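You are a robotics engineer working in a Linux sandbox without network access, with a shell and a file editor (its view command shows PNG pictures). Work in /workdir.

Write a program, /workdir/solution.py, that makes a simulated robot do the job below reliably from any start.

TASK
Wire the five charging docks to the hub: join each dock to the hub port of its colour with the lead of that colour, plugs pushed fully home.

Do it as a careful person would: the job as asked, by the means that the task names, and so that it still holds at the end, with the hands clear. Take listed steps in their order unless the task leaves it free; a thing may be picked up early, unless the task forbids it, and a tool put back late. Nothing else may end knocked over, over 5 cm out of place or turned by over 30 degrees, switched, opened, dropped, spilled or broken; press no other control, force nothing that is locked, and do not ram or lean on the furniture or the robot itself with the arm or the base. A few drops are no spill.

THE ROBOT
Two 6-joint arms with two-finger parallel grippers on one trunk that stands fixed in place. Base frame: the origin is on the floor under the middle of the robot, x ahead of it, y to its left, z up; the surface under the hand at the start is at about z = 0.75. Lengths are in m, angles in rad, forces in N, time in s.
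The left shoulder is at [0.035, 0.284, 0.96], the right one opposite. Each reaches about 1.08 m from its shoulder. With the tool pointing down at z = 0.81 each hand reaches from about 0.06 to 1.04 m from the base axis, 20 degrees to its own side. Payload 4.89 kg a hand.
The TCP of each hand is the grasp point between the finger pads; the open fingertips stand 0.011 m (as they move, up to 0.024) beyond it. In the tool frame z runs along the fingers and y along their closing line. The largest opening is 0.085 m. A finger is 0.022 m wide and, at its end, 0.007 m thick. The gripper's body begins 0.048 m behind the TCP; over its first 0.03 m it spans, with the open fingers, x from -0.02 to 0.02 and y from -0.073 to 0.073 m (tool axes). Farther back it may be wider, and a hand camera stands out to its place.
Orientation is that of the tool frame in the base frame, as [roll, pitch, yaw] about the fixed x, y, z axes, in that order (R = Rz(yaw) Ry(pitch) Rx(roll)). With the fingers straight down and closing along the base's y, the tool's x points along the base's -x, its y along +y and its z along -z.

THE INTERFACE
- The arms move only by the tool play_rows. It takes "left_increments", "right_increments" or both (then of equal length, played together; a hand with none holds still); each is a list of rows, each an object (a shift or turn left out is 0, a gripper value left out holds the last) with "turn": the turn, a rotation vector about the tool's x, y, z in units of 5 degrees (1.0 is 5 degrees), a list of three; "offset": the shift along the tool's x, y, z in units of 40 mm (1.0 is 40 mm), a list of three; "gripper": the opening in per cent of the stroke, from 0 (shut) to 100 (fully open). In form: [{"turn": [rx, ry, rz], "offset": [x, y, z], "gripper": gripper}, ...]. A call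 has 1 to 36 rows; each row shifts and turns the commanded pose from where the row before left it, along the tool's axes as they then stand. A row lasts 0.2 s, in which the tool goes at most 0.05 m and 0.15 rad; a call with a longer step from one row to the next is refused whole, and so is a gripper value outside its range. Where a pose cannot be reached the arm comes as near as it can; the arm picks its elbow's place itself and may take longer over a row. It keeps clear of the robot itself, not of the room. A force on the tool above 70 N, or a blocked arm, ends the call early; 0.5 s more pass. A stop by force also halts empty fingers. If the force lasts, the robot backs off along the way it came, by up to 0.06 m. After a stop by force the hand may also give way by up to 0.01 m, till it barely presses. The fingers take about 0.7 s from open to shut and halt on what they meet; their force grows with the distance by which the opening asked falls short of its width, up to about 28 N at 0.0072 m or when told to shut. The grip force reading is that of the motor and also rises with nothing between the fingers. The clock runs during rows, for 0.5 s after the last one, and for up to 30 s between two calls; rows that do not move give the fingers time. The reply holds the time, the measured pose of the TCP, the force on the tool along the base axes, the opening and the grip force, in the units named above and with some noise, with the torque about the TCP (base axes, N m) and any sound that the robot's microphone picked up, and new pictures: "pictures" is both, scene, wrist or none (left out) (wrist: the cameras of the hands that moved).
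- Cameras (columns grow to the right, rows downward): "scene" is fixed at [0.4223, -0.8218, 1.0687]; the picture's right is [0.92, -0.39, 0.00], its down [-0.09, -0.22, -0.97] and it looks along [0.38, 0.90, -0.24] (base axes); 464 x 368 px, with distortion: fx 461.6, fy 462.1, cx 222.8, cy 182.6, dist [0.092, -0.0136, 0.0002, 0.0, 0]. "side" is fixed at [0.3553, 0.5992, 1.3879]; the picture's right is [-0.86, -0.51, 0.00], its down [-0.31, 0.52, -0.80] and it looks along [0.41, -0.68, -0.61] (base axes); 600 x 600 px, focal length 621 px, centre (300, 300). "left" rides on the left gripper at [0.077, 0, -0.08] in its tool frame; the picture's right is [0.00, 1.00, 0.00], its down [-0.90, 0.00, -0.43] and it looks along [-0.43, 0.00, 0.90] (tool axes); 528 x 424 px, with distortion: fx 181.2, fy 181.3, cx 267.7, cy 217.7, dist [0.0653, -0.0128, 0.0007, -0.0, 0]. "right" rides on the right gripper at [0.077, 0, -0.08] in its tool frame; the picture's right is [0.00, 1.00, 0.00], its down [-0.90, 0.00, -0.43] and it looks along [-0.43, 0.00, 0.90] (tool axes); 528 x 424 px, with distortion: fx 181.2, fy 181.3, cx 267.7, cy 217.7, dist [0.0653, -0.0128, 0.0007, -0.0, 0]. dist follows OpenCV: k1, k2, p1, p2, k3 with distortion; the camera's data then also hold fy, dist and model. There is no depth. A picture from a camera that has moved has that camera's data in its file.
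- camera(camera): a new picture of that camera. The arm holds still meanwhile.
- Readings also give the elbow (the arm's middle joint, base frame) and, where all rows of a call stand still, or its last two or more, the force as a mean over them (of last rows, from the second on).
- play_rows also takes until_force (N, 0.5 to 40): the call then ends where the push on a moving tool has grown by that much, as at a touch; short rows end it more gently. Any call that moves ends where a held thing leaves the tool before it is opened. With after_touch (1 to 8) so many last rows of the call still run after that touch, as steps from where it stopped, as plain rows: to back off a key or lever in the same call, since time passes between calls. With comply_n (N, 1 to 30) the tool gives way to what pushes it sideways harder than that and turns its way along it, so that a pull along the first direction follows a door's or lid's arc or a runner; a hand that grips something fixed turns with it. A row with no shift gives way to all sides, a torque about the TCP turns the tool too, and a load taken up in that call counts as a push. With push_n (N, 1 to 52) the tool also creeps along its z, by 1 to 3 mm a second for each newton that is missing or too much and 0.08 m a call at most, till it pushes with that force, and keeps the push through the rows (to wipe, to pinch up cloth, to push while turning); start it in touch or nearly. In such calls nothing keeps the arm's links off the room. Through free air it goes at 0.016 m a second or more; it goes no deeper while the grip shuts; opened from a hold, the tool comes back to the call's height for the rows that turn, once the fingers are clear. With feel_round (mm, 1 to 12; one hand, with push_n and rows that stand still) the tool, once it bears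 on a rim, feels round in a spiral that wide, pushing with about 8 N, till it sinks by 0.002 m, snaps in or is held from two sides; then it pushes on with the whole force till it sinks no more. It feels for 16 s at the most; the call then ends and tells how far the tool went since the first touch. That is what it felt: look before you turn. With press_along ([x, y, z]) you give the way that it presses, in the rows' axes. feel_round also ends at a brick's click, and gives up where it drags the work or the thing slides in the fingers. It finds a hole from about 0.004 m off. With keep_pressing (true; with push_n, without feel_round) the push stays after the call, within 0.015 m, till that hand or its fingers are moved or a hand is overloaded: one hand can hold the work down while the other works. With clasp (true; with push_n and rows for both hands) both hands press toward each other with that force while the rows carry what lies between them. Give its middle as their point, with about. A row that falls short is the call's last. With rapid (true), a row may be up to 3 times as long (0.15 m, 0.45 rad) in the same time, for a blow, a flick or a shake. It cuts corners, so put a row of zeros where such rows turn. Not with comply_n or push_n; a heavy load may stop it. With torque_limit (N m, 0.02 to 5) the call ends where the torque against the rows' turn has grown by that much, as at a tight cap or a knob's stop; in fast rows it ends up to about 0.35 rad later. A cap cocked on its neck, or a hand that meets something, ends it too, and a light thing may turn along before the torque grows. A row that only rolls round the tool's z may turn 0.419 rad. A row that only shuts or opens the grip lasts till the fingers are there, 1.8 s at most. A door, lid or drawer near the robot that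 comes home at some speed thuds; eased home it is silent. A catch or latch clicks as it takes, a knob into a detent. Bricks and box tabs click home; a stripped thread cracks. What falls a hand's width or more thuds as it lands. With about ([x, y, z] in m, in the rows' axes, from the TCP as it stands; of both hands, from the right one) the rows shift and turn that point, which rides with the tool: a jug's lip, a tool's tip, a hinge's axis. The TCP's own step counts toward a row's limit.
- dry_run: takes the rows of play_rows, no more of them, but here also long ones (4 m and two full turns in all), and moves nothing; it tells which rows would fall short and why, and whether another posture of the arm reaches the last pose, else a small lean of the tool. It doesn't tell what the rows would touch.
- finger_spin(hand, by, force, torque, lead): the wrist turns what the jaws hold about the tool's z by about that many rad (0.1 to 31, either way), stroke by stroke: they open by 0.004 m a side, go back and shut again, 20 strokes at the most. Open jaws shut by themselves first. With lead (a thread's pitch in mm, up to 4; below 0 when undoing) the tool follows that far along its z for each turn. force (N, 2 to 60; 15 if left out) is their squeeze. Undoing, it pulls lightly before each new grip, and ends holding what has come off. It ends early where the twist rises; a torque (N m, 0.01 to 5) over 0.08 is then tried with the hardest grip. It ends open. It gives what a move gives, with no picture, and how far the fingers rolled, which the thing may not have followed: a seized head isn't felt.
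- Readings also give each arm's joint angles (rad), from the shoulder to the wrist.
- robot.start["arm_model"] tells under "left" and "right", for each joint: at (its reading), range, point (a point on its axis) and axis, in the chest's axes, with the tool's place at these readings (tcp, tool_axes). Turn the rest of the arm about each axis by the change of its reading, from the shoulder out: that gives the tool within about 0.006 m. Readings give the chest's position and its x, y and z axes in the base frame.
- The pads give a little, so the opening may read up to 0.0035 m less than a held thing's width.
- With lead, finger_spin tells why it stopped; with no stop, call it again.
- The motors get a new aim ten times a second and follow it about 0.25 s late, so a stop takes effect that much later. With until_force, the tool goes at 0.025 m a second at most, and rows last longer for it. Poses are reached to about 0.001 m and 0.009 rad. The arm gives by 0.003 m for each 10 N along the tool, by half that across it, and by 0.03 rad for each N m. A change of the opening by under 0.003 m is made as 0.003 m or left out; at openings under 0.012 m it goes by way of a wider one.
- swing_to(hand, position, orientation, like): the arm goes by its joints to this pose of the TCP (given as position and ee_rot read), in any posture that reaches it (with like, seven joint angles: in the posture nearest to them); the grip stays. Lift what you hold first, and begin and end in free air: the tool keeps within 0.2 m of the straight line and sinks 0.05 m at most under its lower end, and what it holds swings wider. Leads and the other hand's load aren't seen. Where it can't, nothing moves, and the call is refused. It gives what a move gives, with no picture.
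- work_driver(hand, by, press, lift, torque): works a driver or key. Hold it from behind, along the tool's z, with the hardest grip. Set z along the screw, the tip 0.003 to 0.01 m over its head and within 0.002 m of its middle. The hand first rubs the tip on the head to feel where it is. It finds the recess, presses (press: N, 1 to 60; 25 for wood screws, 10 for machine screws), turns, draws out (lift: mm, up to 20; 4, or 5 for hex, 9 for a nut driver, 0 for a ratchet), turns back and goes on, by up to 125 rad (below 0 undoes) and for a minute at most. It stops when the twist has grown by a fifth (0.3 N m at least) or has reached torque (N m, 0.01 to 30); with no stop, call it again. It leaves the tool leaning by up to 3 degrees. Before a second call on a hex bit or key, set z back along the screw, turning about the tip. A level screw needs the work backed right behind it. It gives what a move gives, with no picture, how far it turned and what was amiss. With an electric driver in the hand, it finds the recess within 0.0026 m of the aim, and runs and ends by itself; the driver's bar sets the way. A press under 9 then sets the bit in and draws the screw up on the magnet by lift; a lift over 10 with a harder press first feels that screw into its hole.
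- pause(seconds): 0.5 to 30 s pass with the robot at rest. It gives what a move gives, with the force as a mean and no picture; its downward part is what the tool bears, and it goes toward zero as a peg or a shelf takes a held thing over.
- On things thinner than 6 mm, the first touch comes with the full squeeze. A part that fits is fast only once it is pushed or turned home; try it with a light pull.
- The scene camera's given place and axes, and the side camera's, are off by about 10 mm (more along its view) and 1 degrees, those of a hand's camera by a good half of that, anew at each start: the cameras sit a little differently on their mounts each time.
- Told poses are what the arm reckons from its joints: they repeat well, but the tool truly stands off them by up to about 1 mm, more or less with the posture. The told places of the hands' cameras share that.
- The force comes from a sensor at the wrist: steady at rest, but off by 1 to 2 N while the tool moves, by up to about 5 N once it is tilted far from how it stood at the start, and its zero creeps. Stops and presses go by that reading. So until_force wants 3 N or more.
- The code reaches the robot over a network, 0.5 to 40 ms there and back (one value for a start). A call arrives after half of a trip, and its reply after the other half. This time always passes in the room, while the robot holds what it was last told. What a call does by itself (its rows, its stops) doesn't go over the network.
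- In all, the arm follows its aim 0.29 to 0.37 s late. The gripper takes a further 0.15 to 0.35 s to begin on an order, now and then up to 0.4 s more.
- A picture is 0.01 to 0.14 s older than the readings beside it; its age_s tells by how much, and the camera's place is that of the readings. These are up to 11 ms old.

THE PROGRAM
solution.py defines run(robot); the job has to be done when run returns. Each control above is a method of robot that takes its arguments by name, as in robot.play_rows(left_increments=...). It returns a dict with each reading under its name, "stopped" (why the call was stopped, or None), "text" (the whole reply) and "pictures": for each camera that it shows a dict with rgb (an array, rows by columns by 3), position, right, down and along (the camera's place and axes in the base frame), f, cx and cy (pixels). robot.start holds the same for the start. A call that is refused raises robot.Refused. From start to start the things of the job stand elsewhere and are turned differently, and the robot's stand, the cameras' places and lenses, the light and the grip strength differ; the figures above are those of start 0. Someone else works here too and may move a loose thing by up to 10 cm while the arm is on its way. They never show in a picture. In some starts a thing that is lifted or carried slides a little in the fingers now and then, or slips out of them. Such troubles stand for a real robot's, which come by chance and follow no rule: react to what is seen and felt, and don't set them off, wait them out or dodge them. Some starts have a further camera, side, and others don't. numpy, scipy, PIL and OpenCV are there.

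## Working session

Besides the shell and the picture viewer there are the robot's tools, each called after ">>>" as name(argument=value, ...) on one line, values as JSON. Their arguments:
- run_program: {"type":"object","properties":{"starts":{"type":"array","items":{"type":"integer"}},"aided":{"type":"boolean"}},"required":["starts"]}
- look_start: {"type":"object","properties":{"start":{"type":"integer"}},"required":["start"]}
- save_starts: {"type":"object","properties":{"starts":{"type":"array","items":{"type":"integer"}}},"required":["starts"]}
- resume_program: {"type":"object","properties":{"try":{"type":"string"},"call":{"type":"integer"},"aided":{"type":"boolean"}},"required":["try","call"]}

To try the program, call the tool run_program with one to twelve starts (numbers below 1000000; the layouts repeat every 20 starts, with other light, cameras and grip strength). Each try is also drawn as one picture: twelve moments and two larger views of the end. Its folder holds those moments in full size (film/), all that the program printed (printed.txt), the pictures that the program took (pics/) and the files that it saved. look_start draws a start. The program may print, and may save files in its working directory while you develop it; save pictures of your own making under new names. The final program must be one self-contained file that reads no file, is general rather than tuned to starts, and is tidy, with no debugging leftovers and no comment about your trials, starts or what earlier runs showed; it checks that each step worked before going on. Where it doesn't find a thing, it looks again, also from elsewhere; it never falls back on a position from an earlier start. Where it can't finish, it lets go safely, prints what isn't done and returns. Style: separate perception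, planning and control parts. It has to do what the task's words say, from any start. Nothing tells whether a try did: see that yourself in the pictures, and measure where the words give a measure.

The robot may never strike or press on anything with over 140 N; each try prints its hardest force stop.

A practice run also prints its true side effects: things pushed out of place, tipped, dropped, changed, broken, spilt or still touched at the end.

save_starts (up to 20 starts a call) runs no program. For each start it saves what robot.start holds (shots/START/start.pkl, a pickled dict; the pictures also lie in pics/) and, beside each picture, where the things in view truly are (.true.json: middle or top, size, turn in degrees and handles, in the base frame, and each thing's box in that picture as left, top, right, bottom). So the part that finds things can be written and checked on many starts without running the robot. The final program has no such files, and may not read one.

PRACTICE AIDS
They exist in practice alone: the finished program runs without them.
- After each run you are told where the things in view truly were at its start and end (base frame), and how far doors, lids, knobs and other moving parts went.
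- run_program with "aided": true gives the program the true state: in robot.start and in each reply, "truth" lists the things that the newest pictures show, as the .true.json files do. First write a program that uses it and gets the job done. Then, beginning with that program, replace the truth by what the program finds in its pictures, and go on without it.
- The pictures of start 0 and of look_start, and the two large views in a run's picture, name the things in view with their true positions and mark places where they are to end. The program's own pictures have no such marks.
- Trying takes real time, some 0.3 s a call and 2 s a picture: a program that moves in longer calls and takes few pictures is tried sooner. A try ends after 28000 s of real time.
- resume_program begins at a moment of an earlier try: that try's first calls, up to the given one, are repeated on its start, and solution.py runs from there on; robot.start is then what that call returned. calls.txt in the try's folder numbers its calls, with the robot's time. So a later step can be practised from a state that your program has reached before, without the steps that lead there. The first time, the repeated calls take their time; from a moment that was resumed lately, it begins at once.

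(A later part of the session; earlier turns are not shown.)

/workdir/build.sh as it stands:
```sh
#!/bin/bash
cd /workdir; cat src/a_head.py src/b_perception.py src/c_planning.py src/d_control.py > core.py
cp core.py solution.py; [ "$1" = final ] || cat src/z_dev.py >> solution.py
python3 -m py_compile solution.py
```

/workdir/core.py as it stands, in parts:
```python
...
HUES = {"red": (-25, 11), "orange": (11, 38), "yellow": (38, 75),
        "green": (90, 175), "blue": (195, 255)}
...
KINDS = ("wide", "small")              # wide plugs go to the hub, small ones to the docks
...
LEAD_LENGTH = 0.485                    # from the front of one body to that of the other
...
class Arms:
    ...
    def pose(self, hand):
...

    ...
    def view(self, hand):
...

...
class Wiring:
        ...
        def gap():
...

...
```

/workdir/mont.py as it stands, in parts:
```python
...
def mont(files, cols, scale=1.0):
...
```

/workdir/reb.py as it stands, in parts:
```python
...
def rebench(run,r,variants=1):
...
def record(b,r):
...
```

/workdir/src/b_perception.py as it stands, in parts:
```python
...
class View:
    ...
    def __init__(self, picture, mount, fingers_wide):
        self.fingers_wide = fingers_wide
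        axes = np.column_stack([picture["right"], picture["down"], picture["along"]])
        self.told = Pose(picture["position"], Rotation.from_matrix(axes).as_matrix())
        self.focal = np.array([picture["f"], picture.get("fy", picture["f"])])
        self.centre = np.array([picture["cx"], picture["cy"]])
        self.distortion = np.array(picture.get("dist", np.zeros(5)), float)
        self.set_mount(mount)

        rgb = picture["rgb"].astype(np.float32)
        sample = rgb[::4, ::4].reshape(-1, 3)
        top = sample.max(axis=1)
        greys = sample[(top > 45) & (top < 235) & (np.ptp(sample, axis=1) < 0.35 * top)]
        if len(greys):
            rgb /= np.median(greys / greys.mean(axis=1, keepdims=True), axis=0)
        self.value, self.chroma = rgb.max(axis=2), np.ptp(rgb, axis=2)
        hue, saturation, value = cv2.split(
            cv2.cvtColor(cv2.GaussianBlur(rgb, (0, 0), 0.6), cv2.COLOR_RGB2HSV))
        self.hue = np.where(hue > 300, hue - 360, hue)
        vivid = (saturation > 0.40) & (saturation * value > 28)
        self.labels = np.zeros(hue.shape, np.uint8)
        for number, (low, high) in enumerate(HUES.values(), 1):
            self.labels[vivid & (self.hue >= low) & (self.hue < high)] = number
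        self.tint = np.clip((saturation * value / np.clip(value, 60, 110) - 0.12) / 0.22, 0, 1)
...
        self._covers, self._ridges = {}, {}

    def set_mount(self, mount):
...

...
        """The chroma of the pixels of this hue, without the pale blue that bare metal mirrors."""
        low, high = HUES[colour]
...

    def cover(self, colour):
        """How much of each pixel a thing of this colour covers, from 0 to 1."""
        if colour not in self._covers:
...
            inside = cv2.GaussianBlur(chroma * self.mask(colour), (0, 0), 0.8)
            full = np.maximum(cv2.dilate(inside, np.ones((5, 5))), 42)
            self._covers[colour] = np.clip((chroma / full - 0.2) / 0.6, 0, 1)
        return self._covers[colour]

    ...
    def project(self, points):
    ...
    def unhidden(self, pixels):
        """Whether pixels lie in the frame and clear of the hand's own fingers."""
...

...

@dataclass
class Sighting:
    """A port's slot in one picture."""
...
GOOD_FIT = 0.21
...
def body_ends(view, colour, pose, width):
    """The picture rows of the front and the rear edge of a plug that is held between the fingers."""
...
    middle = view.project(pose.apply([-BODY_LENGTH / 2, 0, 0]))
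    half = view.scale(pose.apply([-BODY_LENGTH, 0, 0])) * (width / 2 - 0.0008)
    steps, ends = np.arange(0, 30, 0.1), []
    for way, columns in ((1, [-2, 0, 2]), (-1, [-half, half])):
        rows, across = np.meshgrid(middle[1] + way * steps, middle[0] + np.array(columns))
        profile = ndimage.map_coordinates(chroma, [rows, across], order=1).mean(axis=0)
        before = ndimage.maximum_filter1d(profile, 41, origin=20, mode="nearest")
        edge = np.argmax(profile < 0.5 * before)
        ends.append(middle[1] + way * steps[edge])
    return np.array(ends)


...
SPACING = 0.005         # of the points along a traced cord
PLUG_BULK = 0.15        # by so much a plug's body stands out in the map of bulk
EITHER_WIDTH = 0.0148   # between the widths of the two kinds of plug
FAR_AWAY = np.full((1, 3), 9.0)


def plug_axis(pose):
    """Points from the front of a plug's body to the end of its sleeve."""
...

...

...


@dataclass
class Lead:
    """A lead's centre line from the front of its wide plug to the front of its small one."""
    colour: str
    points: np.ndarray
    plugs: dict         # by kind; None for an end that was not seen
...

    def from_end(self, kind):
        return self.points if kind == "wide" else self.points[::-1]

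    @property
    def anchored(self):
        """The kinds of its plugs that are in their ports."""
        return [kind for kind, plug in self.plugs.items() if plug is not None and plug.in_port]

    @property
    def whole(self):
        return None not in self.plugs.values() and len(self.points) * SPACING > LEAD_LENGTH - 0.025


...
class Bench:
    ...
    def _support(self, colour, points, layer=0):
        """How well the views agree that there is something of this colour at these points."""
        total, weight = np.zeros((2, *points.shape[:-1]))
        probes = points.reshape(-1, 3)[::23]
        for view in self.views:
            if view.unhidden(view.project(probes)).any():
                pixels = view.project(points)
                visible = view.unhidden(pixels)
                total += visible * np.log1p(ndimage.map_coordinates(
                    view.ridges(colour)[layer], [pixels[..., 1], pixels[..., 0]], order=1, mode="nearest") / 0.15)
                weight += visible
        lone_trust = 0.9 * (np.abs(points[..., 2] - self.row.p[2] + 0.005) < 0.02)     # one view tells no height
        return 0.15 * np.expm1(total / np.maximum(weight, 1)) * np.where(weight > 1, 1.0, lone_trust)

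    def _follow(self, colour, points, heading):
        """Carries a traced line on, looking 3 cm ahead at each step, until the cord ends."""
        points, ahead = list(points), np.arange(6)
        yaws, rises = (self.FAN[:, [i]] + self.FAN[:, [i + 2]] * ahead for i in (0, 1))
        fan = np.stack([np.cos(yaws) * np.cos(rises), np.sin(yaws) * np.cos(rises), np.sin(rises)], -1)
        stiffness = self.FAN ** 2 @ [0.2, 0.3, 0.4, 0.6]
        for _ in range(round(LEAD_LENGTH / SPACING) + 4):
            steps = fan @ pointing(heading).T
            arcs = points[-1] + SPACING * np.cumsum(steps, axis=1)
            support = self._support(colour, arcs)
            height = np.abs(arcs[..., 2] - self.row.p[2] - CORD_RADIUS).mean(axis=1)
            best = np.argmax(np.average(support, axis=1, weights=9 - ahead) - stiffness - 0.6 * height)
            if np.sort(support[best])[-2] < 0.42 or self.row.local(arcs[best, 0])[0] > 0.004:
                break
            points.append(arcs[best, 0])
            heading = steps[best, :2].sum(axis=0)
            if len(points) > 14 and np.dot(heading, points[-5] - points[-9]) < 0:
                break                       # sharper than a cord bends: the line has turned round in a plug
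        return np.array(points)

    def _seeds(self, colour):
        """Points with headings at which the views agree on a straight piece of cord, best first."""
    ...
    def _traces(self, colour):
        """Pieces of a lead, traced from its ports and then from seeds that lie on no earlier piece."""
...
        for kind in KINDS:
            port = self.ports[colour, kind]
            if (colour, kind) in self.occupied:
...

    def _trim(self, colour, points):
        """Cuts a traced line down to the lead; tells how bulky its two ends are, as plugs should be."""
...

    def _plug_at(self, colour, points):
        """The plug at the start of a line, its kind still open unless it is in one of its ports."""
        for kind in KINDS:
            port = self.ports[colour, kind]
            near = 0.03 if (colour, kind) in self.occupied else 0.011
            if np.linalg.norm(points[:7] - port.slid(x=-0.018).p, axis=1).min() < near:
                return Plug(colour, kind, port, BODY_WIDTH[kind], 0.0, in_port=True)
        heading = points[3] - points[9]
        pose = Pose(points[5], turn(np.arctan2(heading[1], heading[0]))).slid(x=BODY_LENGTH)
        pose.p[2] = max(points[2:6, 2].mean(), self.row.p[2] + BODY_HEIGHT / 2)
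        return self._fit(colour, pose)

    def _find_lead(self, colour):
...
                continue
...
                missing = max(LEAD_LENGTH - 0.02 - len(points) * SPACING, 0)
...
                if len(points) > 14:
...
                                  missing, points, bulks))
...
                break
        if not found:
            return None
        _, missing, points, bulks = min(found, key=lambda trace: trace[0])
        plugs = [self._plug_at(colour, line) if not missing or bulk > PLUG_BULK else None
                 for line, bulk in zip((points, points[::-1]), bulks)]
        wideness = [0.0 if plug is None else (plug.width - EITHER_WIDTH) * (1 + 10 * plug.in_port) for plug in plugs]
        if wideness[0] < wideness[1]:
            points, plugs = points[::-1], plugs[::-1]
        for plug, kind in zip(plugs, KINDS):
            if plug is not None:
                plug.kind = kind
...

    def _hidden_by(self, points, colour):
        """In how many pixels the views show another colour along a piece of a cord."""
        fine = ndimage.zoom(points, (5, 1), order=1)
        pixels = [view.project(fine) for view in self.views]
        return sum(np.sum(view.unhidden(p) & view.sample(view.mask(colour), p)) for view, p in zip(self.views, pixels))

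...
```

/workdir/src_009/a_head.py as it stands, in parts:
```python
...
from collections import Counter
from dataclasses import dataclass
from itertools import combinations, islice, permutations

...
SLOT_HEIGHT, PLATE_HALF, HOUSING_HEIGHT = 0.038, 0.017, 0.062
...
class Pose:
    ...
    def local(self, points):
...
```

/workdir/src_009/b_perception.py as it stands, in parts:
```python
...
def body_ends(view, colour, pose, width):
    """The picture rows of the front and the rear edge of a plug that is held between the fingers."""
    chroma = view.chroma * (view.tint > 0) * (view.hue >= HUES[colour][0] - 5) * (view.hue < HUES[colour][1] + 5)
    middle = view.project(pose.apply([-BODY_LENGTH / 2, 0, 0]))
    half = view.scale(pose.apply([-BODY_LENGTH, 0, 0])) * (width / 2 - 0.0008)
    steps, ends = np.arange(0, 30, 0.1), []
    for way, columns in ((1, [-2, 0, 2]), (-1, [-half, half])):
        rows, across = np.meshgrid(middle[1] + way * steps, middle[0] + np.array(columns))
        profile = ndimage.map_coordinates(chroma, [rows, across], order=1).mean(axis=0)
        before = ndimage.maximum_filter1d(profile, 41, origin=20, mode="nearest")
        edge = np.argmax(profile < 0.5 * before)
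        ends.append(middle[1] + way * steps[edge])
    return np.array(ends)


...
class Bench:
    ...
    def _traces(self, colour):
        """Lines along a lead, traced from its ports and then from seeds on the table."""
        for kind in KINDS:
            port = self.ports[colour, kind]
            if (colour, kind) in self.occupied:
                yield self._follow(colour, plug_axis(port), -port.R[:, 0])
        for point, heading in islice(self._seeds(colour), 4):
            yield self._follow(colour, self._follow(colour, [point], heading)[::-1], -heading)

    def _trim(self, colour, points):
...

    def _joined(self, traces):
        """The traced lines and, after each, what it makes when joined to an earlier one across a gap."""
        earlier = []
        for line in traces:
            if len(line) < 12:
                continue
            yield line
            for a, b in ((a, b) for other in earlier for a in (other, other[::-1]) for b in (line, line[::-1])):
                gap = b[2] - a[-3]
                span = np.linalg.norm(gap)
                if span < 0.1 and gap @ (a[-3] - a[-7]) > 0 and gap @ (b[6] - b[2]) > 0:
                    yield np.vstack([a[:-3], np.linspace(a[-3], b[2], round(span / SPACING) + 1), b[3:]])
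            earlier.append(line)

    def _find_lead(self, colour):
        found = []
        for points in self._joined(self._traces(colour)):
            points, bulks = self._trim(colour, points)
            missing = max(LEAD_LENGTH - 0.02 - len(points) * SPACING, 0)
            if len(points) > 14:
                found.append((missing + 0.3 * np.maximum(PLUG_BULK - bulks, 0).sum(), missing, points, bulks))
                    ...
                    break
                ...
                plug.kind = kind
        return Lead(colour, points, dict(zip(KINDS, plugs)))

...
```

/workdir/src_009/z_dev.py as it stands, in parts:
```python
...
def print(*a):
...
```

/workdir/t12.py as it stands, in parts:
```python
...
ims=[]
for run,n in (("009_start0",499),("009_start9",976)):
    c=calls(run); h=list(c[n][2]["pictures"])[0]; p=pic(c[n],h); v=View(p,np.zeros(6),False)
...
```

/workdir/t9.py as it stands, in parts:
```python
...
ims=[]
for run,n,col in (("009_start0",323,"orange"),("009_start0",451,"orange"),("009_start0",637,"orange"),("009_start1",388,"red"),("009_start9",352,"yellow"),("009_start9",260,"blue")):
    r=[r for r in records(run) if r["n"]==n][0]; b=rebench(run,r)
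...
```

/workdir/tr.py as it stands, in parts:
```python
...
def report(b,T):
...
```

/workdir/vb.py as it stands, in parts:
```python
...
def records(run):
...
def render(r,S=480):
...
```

View /workdir/v/a.png

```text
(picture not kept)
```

```bash
cd /workdir && cp -r src src_009 && python3 - <<'EOF'
import re
p="src/b_perception.py"; s=open(p).read()
def rep(a,b):
    global s
    assert s.count(a)==1,(s.count(a),a); s=s.replace(a,b)
rep("""        self._covers, self._ridges = {}, {}
""","""        self.glints = (saturation < 0.42) & (self.value - self.chroma > 1.2 * np.median(self.value))
        self._covers, self._ridges = {}, {}
""")
rep("""    def cover(self, colour):
        \"\"\"How much of each pixel a thing of this colour covers, from 0 to 1.\"\"\"
        if colour not in self._covers:
            low, high = HUES[colour]
            chroma = self.chroma * ((self.hue >= low - 3) & (self.hue < high + 3))
""","""    def strength(self, colour):
        \"\"\"The chroma of the pixels of this hue, without the pale blue that bare metal mirrors.\"\"\"
        low, high = HUES[colour]
        return self.chroma * ((self.hue >= low - 4) & (self.hue < high + 4) & ~(self.glints & (colour == "blue")))

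    def cover(self, colour):
        \"\"\"How much of each pixel a thing of this colour covers, from 0 to 1.\"\"\"
        if colour not in self._covers:
            chroma = self.strength(colour)
""")
rep("""    chroma = view.chroma * (view.tint > 0) * (view.hue >= HUES[colour][0] - 5) * (view.hue < HUES[colour][1] + 5)
""","""    chroma = view.strength(colour) * (view.tint > 0)
""")
rep("""    plugs: dict         # by kind; None for an end that was not seen
""","""    plugs: dict         # by kind; None for an end that was not seen
    pieces: list = ()   # all that was traced of it
""")
rep("""        \"\"\"Lines along a lead, traced from its ports and then from seeds on the table.\"\"\"
        for kind in KINDS:
            port = self.ports[colour, kind]
            if (colour, kind) in self.occupied:
                yield self._follow(colour, plug_axis(port), -port.R[:, 0])
        for point, heading in islice(self._seeds(colour), 4):
            yield self._follow(colour, self._follow(colour, [point], heading)[::-1], -heading)
""","""        \"\"\"Pieces of a lead, traced from its ports and then from seeds that lie on no earlier piece.\"\"\"
        pieces = [FAR_AWAY]
        for kind in KINDS:
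            port = self.ports[colour, kind]
            if (colour, kind) in self.occupied:
                pieces.append(self._follow(colour, plug_axis(port), -port.R[:, 0]))
                yield pieces[-1]
        for point, heading in self._seeds(colour):
            if len(pieces) < 7 and np.linalg.norm(np.vstack(pieces) - point, axis=1).min() > 0.012:
                pieces.append(self._follow(colour, self._follow(colour, [point], heading)[::-1], -heading))
                yield pieces[-1]
""")
a=s.index("    def _joined(self, traces):"); b=s.index("        if not found:")
s=s[:a]+'''    def _find_lead(self, colour):
        pieces, lines, found = [], [], []
        for piece in self._traces(colour):
            if len(piece) < 12:
                continue
            pieces.append(piece)
            new = [piece] + sorted((line for other in lines for line in splices(other, piece)), key=len)[-3:]
            lines += new
            for line in new:
                points, bulks = self._trim(colour, line)
                missing = max(LEAD_LENGTH - 0.02 - len(points) * SPACING, 0)
                unseen = np.mean(self._support(colour, points) < 0.3)
                if len(points) > 14:
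                    found.append((missing + 0.3 * np.maximum(PLUG_BULK - bulks, 0).sum() + 0.05 * unseen,
                                  missing, points, bulks))
            if any(trace[0] < 0.015 for trace in found):
                break
'''+s[b:]
rep("return Lead(colour, points, dict(zip(KINDS, plugs)))","return Lead(colour, points, dict(zip(KINDS, plugs)), pieces)")
rep('''@dataclass
class Lead:''','''def splices(first, second):
    """The longer lines that two pieces of a cord make, joined where that comes nearest a lead's length."""
    for a in (first, first[::-1]):
        for b in (second, second[::-1]):
            gaps = np.linalg.norm(a[:, None] - b, axis=-1)
            lengths = np.add.outer(np.arange(len(a)), np.arange(len(b))) * SPACING + gaps
            i, j = np.unravel_index(np.argmin(gaps + 0.5 * np.abs(lengths - LEAD_LENGTH - 0.005)), gaps.shape)
            doubled = np.mean(gaps[:i + 1, :j + 1].min(axis=0) < 0.005)
            if gaps[i, j] < 0.1 and doubled < 0.5 and lengths[i, j] > (max(gaps.shape) - 15) * SPACING:
                yield np.vstack([a[:i], np.linspace(a[i], b[j], round(gaps[i, j] / SPACING) + 1), b[:j][::-1]])


@dataclass
class Lead:''')
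rep("""EITHER_WIDTH = 0.0148   # between the widths of the two kinds of plug
""","""EITHER_WIDTH = 0.0148   # between the widths of the two kinds of plug
FAR_AWAY = np.full((1, 3), 9.0)
""")
open(p,"w").write(s)
p="src/c_planning.py"; s=open(p).read()
rep("FAR_AWAY = np.full((1, 3), 9.0)\n","")
open(p,"w").write(s)
EOF
./build.sh; cat > t13.py <<'EOF'
from reb import *
import time
ims=[]
cases=[("009_start0",n) for n in (280,323,355,387,419,451,496,592,637,655)]+[("009_start1",388)]+[("009_start9",n) for n in (154,187,260,312,352,431,463,867,895)]
for run,n in cases:
    r=[r for r in records(run) if r["n"]==n][0]; t=time.time(); b=rebench(run,r)
    print(run,n,report(b,r["truth"]),round(time.time()-t,1),flush=True); r2=record(b,r); r2["jobs"]=[]; ims.append(render(r2))
cv2.imwrite("v/a.png",mont(ims,3))
EOF
python3 t13.py
```

```text
009_start0 280 r495 P P | o470 2/0.10 224/inf | y490 P P | g495 P P | b485 0/0.10 0/0.09 3.7
009_start0 323 r495 P P | o470 173/inf 290/inf | y490 P P | g495 P P | b480 0/0.09 0/0.09 3.8
009_start0 355 r470 P P | o490 2/0.15 P | y470 159/inf P | g480 P P | b480 0/0.10 1/0.10 4.9
009_start0 387 r495 P P | o490 2/0.16 P | y490 P P | g495 P P | b480 0/0.08 1/0.10 2.7
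009_start0 419 r495 P P | o470 276/inf 291/inf | y490 P P | g495 P P | b485 0/0.09 1/0.09 3.4
009_start0 451 r480 P 48/inf | o495 2/0.14 P | y475 P P | g495 P P | b480 0/0.10 0/0.10 4.8
009_start0 496 r475 P 49/inf | o230 2/0.14 -- | y485 P P | g495 P P | b490 P 1/0.10 3.5
009_start0 592 r480 P 48/inf | o485 2/0.15 P | y480 P P | g470 P P | b490 P P 4.6
009_start0 637 r495 P P | o355 -- -- | y485 P P | g495 P P | b490 P P 2.5
009_start0 655 r470 P 50/inf | o490 2/0.15 P | y485 P P | g480 P P | b495 P P 4.0
009_start1 388 r485 P P | o495 P P | y485 P P | g495 P P | b485 P 2/0.13 1.9
009_start9 154 r490 16/inf 18/inf | o495 5/inf 7/inf | y480 3/0.15 P | g80 19/inf -- | b480 1/0.11 1/0.10 5.4
009_start9 187 r485 2/0.21 6/inf | o475 30/inf 5/inf | y480 1/0.18 P | g470 76/inf 62/inf | b485 2/0.11 1/0.10 5.6
009_start9 260 r480 2/0.20 5/inf | o480 48/inf 83/inf | y490 73/inf P | g480 23/inf 6/inf | b470 76/inf 24/inf 6.7
009_start9 312 r485 2/0.19 2/0.21 | o475 2/0.15 1/0.10 | y480 2/0.12 P | g470 13/inf 22/inf | b485 14/inf 13/inf 5.5
009_start9 352 r495 11/inf 2/0.17 | o480 2/0.13 1/0.11 | y485 P P | g495 32/inf 20/inf | b485 13/inf 13/inf 5.3
009_start9 431 r470 3/0.12 P | o480 2/0.16 1/0.10 | y470 P P | g490 21/inf 12/inf | b485 14/inf 12/inf 4.9
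009_start9 463 r470 2/0.12 P | o485 2/0.15 1/0.10 | y470 P P | g470 12/inf 23/inf | b385 -- -- 4.9
009_start9 867 r490 P P | o495 P P | y470 P P | g495 P P | b480 1/0.11 2/0.11 3.2
009_start9 895 r495 P P | o495 P P | y475 P P | g495 P P | b480 2/0.11 1/0.12 2.2
```

View /workdir/v/a.png

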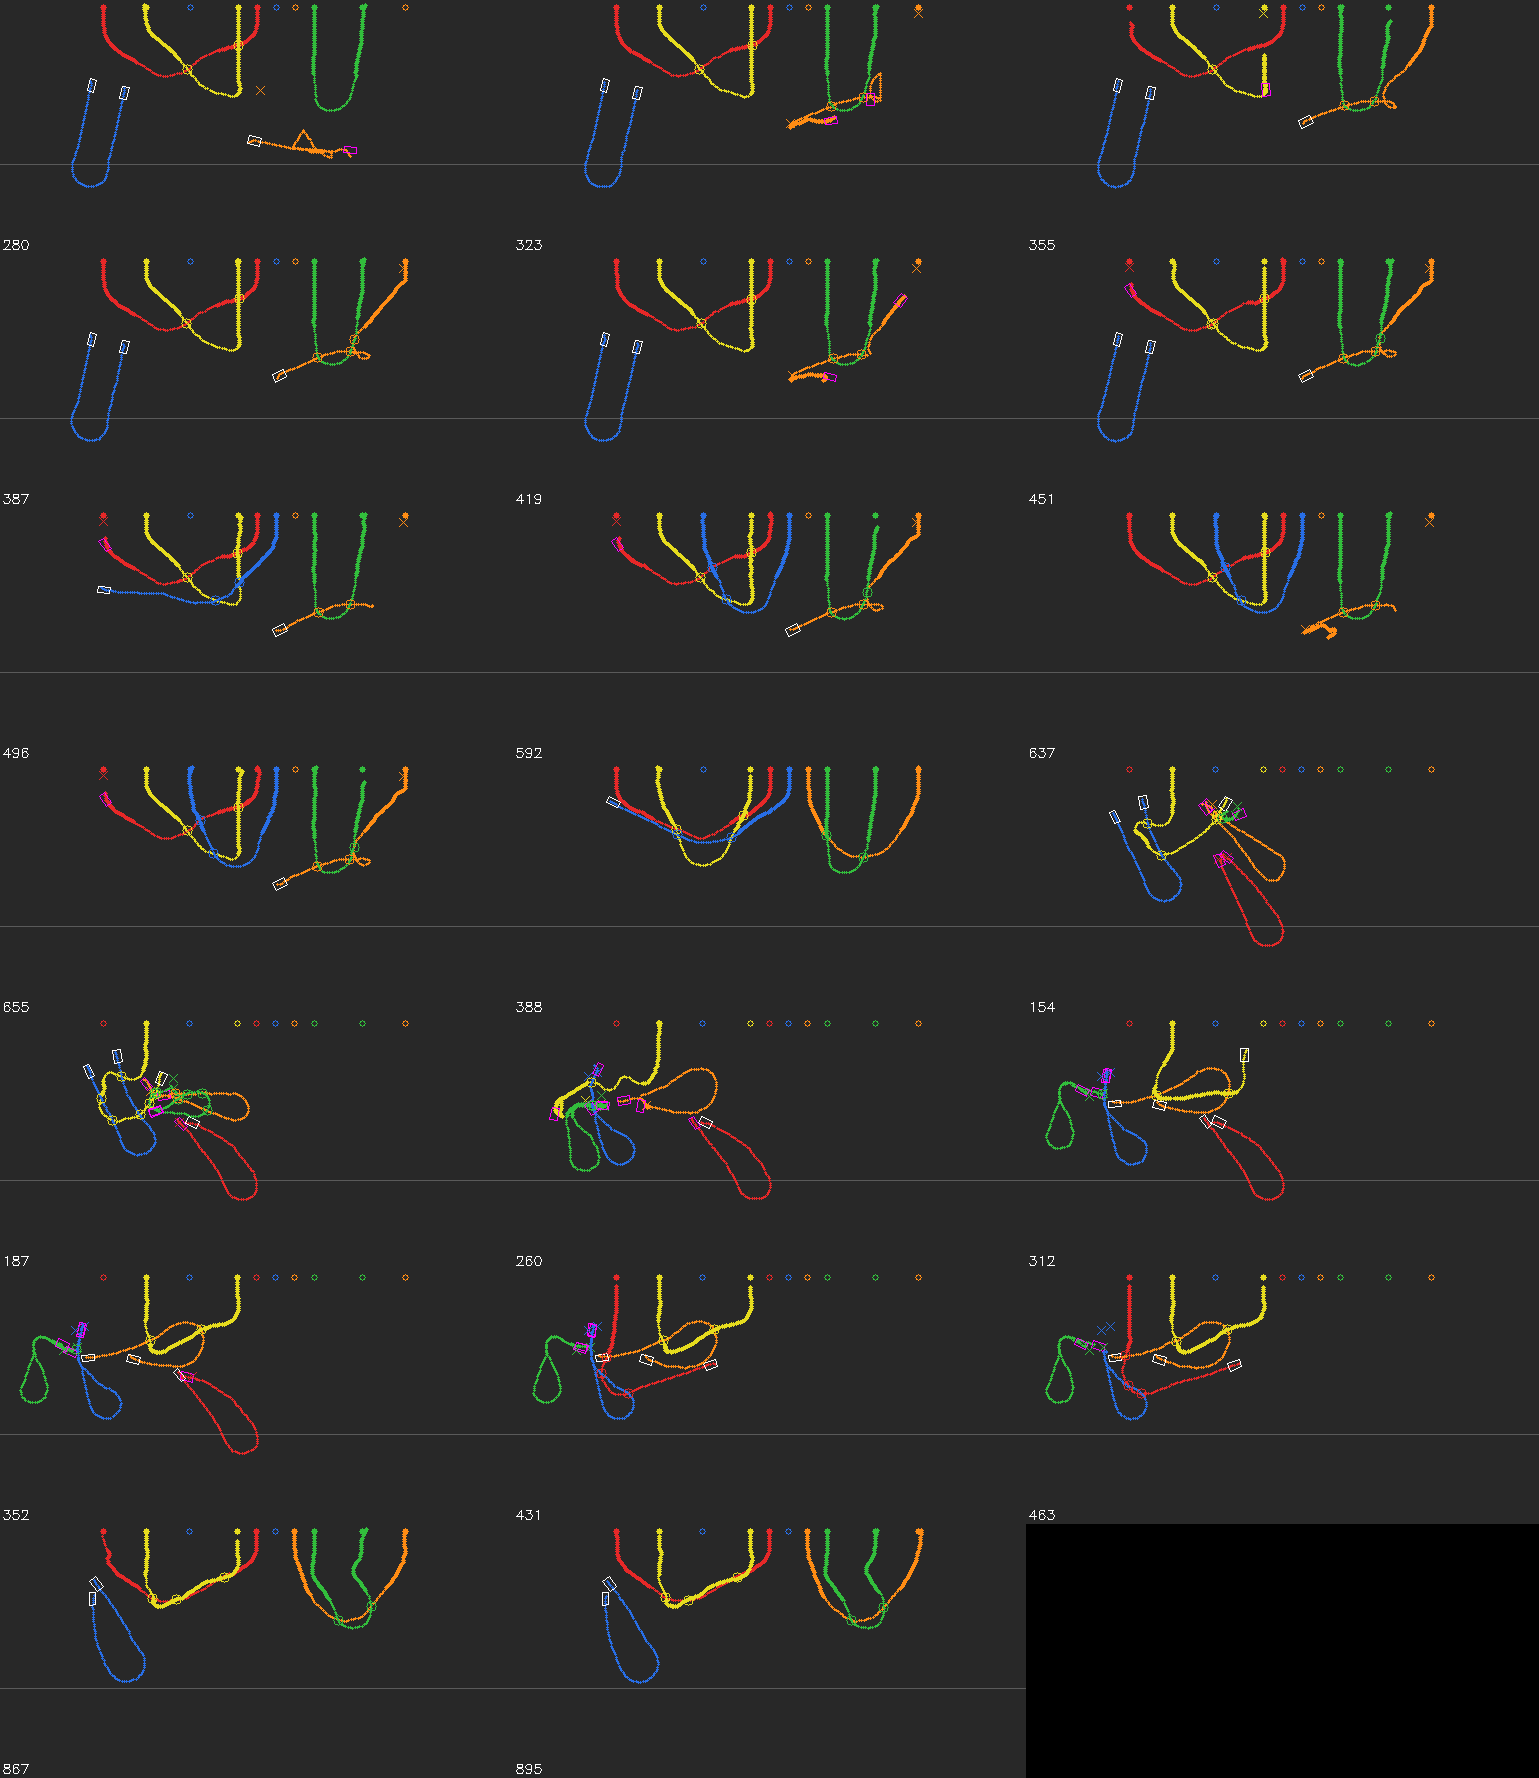

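```bash
cd /workdir && cat > t14.py <<'EOF'
from reb import *
np.set_printoptions(linewidth=250,precision=2,suppress=True)
for run,n,col in (("009_start0",280,"orange"),("009_start0",323,"orange"),("009_start0",496,"orange"),("009_start0",451,"red"),("009_start9",154,"green")):
    r=[r for r in records(run) if r["n"]==n][0]; b=rebench(run,r); print(run,n,col)
    for t in b._traces(col):
        nv=sum(v.unhidden(v.project(t))*1 for v in b.views); bulk=b._support(col,t,1); bulk-=np.median(bulk)
        print("  ",len(t),(t[0]*1e3).round(),(t[-1]*1e3).round()); 
        if len(t)>11: print("      z",((t[::3,2]-0.75)*1e3).round().astype(int),"\n      v",nv[::3],"\n      s",(100*b._support(col,t)[::3]).astype(int),"\n      b",(100*bulk[::3]).astype(int))
EOF
python3 t14.py
```

```text
009_start0 280 orange
   52 [619. -29. 754.] [ 582. -244.  789.]
      z [ 4  1  2  2  2  3  6  6  5  5  4  3  2  0  2 11 24 39] 
      v [4 4 4 4 4 4 4 4 5 4 4 4 4 4 4 4 3 3] 
      s [110 114 110 102 102 102 102 102 103 105 110 107 103 101 102  28  43  43] 
      b [ 15  27  16  -1  -1  -1   0   0   1   6  17   9   1  -2   5 -47 -40 -39]
   71 [731. -15. 819.] [ 602. -235.  742.]
      z [69 57 43 29 16  4  0  3  6  8  8  6  4  2  2  2  2  2  2  2  2  2  3 -4] 
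      v [2 2 3 3 6 6 7 7 7 7 7 7 7 7 5 6 5 4 4 4 4 4 4 4] 
      s [ 64  65  48  26  10 111 114 111 105 105 105 105 105 106 104 103 101 108 110 107 102 103 101  74] 
      b [-51 -49 -56 -54 -66  13  21  15   0   0   1   1   1   2   0  -1  -4   7  13   5  -4  -3  -2 -15]
   53 [619. -32. 755.] [ 582. -244.  786.]
      z [ 5  2  0  0  0  2  3  5 10 19 22 13  6  2 -1  5 17 31] 
      v [4 4 4 4 4 4 4 5 5 4 4 4 4 4 4 4 3 3] 
      s [112 114 107 101 101 101 102 102 103  91 106 105 101 103 103  95  42  43] 
      b [ 23  28  10  -1  -1   0   0   0   3  -3   9  10   1   1   3  -3 -40 -39]
009_start0 323 orange
   53 [ 899. -356.  787.] [ 702. -273.  757.]
      z [37 37 37 38 39 38 31 25 19 15 13 12  9  8  4  3  2  4] 
      v [1 1 1 2 2 4 5 5 5 5 5 5 5 5 5 7 7 7] 
      s [  0   0   0 104 103 105 102  99 101 101 102 102 102 102  99 103 112 104] 
      b [-70 -70 -70   4   3   6   0  -2   0   0   0   0   1   1  -3   4  22  12]
   71 [ 676. -190.  817.] [ 707. -275.  756.]
      z [67 75 74 65 54 45 42 39 32 19  6  3  2  3  3  4  5  5  6  6  5  4  5  6] 
      v [4 3 3 3 3 4 4 3 3 4 6 7 7 7 7 7 7 8 7 7 7 7 7 7] 
      s [ 49  86  90  55  69  39  55  84 103 102 114 113 106 105 104 105  99 103 103 101 103  97 111 104] 
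      b [-33  -6  -7 -36 -34 -31 -26 -11   3   6  27  24   7   4   3   4  -5   1   0  -1   0  -7  20   9]
009_start0 496 orange
   8 [ 899. -356.  787.] [ 864. -356.  787.]
   47 [661. -81. 753.] [ 712. -286.  742.]
      z [ 3  5  3  2  3  3  4  6  6  5  6  6  5  5  7 -3] 
      v [7 7 8 8 8 8 8 6 5 5 5 5 5 5 5 6] 
      s [107 114 111 103 104 104 101  95 102 102 103  98 107 106 101  54] 
      b [  9  25  16   1   0   0  -5 -14  -2  -2  -1  -9   9   6   3 -27]
009_start0 451 red
   91 [899. -46. 787.] [858. 268. 774.]
      z [37 37 37 36 33 29 25 21 19 16 14 11  8  5  3  0  2  3  3  4  6  9 12 15 19 23 26 29 32 33 24] 
      v [3 3 3 4 5 5 4 5 4 4 5 6 5 6 6 6 5 5 5 5 4 5 5 5 5 3 3 3 3 2 2] 
      s [114 114 111 104 102 101  68  71  97  99  97  97  98 101  73  68 100  98  99  99 101 100 100  96  97  99 100 101 100 101  82] 
      b [ 33  32  24   8   4   1 -31 -28  -4  -1  -3  -2  -1   2 -26 -30   1  -1   0   0   3   1   0  -1  -2   0   1   1   1   2  -7]
   100 [900. 274. 788.] [903. -44. 787.]
      z [38 38 38 37 34 31 28 24 21 18 15 11  8  4  3  3  2  1  1  4  6  9 11 14 17 22 22 26 30 34 36 38 38 37] 
      v [1 1 1 1 2 3 3 3 4 5 5 5 5 4 5 5 5 6 6 6 6 5 6 5 4 4 5 4 5 4 4 3 3 3] 
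      s [  0   0   0   0 101 101 100 100 100  99  99  99 101 102  99  97  98  99  64  97 101  98  98  97  99  93  74  81 100 103 105 113 114 114] 
      b [-66 -66 -66 -66   2   1   1   0   0   0   0   0   3   3   0  -2   0  -1 -34  -5   1  -1  -2  -3  -1 -10 -28 -19   1   5  10  29  33  32]
009_start9 154 green
   21 [829.  62. 742.] [811.  69. 753.]
      z [-8 -1  7 14 19 15  4] 
      v [7 7 7 5 5 6 6] 
      s [ 82 110 114 114 105  93  95] 
      b [-27   8  17  17   0 -18 -14]
```

```bash
cd /workdir && python3 - <<'EOF'
p="src/b_perception.py"; s=open(p).read()
def rep(a,b):
    global s
    assert s.count(a)==1,(s.count(a),a); s=s.replace(a,b)
a=s.index("    def _find_lead(self, colour):"); b=s.index("    def _hidden_by(")
s=s[:a]+'''    def _lead_along(self, colour, line):
        """The lead that a traced line stands for, and how flawed it is."""
        points, bulks = self._trim(colour, line)
        missing = max(LEAD_LENGTH - 0.02 - len(points) * SPACING, 0)
        plugs = [self._plug_at(colour, end, bulk > PLUG_BULK or not missing)
                 for end, bulk in zip((points, points[::-1]), bulks)]
        if all(plug is not None and plug.misfit < np.inf for plug in plugs):
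            if np.linalg.norm(plugs[0].pose.p - plugs[1].pose.p) < 0.005:
                plugs[1] = None
        wideness = [0.0 if plug is None else (plug.width - EITHER_WIDTH) * (1 + 10 * plug.in_port) for plug in plugs]
        if wideness[0] < wideness[1]:
            points, plugs = points[::-1], plugs[::-1]
        lead = Lead(colour, points, {kind: plug and replace(plug, kind=kind) for plug, kind in zip(plugs, KINDS)})
        unfit = sum(plug is None or plug.misfit > GOOD_FIT for plug in plugs)
        astray = sum((colour, kind) in self.occupied and kind not in lead.anchored for kind in KINDS)
        return lead, missing + 0.08 * (unfit + astray) + 0.3 * np.maximum(PLUG_BULK - bulks, 0).sum() * bool(unfit)

    def _find_lead(self, colour):
        pieces, best, least = [], None, np.inf
        for piece in self._traces(colour):
            lines = [piece] + [line for other in pieces for line in splices(other, piece)]
            pieces.append(piece)
            for rank, line in enumerate(line for line in lines if len(line) > 20):
                lead, flaw = self._lead_along(colour, line)
                if flaw + 0.005 * rank < least:
                    best, least = lead, flaw + 0.005 * rank
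            if least < 0.02:
                break
        return best and replace(best, pieces=pieces)

'''+s[b:]
rep('''    def _plug_at(self, colour, points):
        """The plug at the start of a line, its kind still open unless it is in one of its ports."""''','''    def _plug_at(self, colour, points, likely):
        """The plug at the start of a line, or None; its kind is still open unless it is in a port."""''')
rep('''        heading = points[3] - points[9]
''','''        if not likely:
            return None
        heading = points[3] - points[9]
''')
rep('''            if len(points) > 14 and np.dot(heading, points[-5] - points[-9]) < 0:
                break                       # sharper than a cord bends: the line has turned round in a plug
''','''            if len(points) > 14 and np.dot(heading, points[-5] - points[-9]) < 0:
                break                       # sharper than a cord bends: the line has turned round in a plug
            if len(points) > 4 and points[-1][2] - points[-4][2] > 0.011:
                return np.array(points[:-3])    # the line has left the cord along the cameras' rays
''')
a=s.index("def splices("); b=s.index("@dataclass\nclass Lead:")
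s=s[:a]+'''def splices(first, second):
    """The lines of a lead's length that two pieces of its cord make when joined across a gap."""
    for a in (first, first[::-1]):
        for b in (second, second[::-1]):
            gaps = np.linalg.norm(a[:, None] - b, axis=-1)
            excess = np.add.outer(np.arange(len(a)), np.arange(len(b))) * SPACING + gaps - LEAD_LENGTH
            i, j = np.unravel_index(np.argmin(gaps + 0.5 * np.abs(excess - 0.005)), gaps.shape)
            doubled = np.mean(gaps[:i + 1, :j + 1].min(axis=0) < 0.005)
            if gaps[i, j] < 0.1 and excess[i, j] > -0.05 and doubled < 0.5:
                yield np.vstack([a[:i], np.linspace(a[i], b[j], round(gaps[i, j] / SPACING) + 1), b[:j][::-1]])


'''+s[b:]
rep('''        return None not in self.plugs.values() and len(self.points) * SPACING > LEAD_LENGTH - 0.025
''','''        fitted = all(plug is not None and plug.misfit < np.inf for plug in self.plugs.values())
        length = len(self.points) * SPACING
        return None not in self.plugs.values() and length > LEAD_LENGTH - (0.06 if fitted else 0.025)
''')
rep('''        lone_trust = 0.9 * (np.abs(points[..., 2] - self.row.p[2] + 0.005) < 0.02)     # one view tells no height
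        return 0.15 * np.expm1(total / np.maximum(weight, 1)) * np.where(weight > 1, 1.0, lone_trust)
''','''        x, _, z = np.moveaxis(self.row.local(points), -1, 0)
        likely = (np.abs(z + 0.005) < 0.02) | ((x > -0.07) & (np.abs(z - SLOT_HEIGHT) < 0.008))
        trust = np.where(weight > 1, 1.0, 0.9 * likely)         # one view alone tells no height
        return 0.15 * np.expm1(total / np.maximum(weight, 1)) * trust
''')
open(p,"w").write(s)
p="src/a_head.py"; s=open(p).read()
rep("from dataclasses import dataclass\n","from dataclasses import dataclass, replace\n")
rep("combinations, islice, permutations","combinations, permutations")
open(p,"w").write(s)
EOF
./build.sh; python3 t13.py
```

```text
009_start0 280 r495 P P | o490 2/0.10 2/0.10 | y490 P P | g495 P P | b485 0/0.10 0/0.09 3.6
009_start0 323 r495 P P | o470 2/0.15 P | y490 P P | g495 P P | b480 0/0.09 0/0.09 3.4
009_start0 355 r495 P P | o490 2/0.15 P | y485 P P | g495 P P | b480 0/0.10 1/0.10 3.6
009_start0 387 r495 P P | o490 2/0.16 P | y490 P P | g495 P P | b480 0/0.08 1/0.10 3.1
009_start0 419 r495 P P | o490 2/0.15 P | y490 P P | g495 P P | b485 0/0.09 1/0.09 3.1
009_start0 451 r495 P P | o495 2/0.14 P | y485 P P | g495 P P | b480 0/0.10 0/0.10 3.0
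009_start0 496 r495 P P | o230 2/0.14 -- | y485 P P | g495 P P | b490 P 1/0.10 2.6
009_start0 592 r495 P P | o485 2/0.15 P | y495 P P | g495 P P | b490 P P 2.8
009_start0 637 r495 P P | o210 2/0.15 -- | y485 P P | g495 P P | b490 P P 2.7
009_start0 655 r495 P P | o490 2/0.15 P | y480 P P | g495 P P | b495 P P 2.9
009_start1 388 r485 P P | o495 P P | y490 P P | g495 P P | b485 P 2/0.13 1.8
009_start9 154 r490 16/inf 18/inf | o495 5/inf 7/inf | y480 3/0.15 P | g80 19/inf -- | b480 1/0.11 1/0.10 6.3
009_start9 187 r485 2/0.21 6/inf | o470 38/inf 6/inf | y480 1/0.18 P | g470 76/inf 62/inf | b485 2/0.11 1/0.10 9.1
009_start9 260 r480 2/0.20 5/inf | o475 2/0.11 4/0.21 | y490 73/inf P | g480 23/inf 6/inf | b470 76/inf 24/inf 9.7
009_start9 312 r485 2/0.19 2/0.21 | o475 2/0.15 1/0.10 | y440 2/0.12 P | g470 90/inf 12/inf | b485 14/inf 13/inf 11.3
009_start9 352 r495 11/inf 2/0.17 | o480 2/0.13 1/0.11 | y475 P P | g470 2/0.19 67/inf | b485 13/inf 13/inf 9.3
009_start9 431 r490 3/0.12 P | o480 2/0.16 1/0.10 | y470 P P | g490 21/inf 12/inf | b485 14/inf 12/inf 7.5
009_start9 463 r490 2/0.12 P | o485 2/0.15 1/0.10 | y470 P P | g470 12/inf 69/inf | b385 -- -- 8.7
009_start9 867 r495 P P | o495 P P | y470 P P | g490 P P | b480 1/0.11 2/0.11 2.3
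009_start9 895 r495 P P | o495 P P | y470 P P | g495 P P | b480 2/0.11 1/0.12 2.3
```

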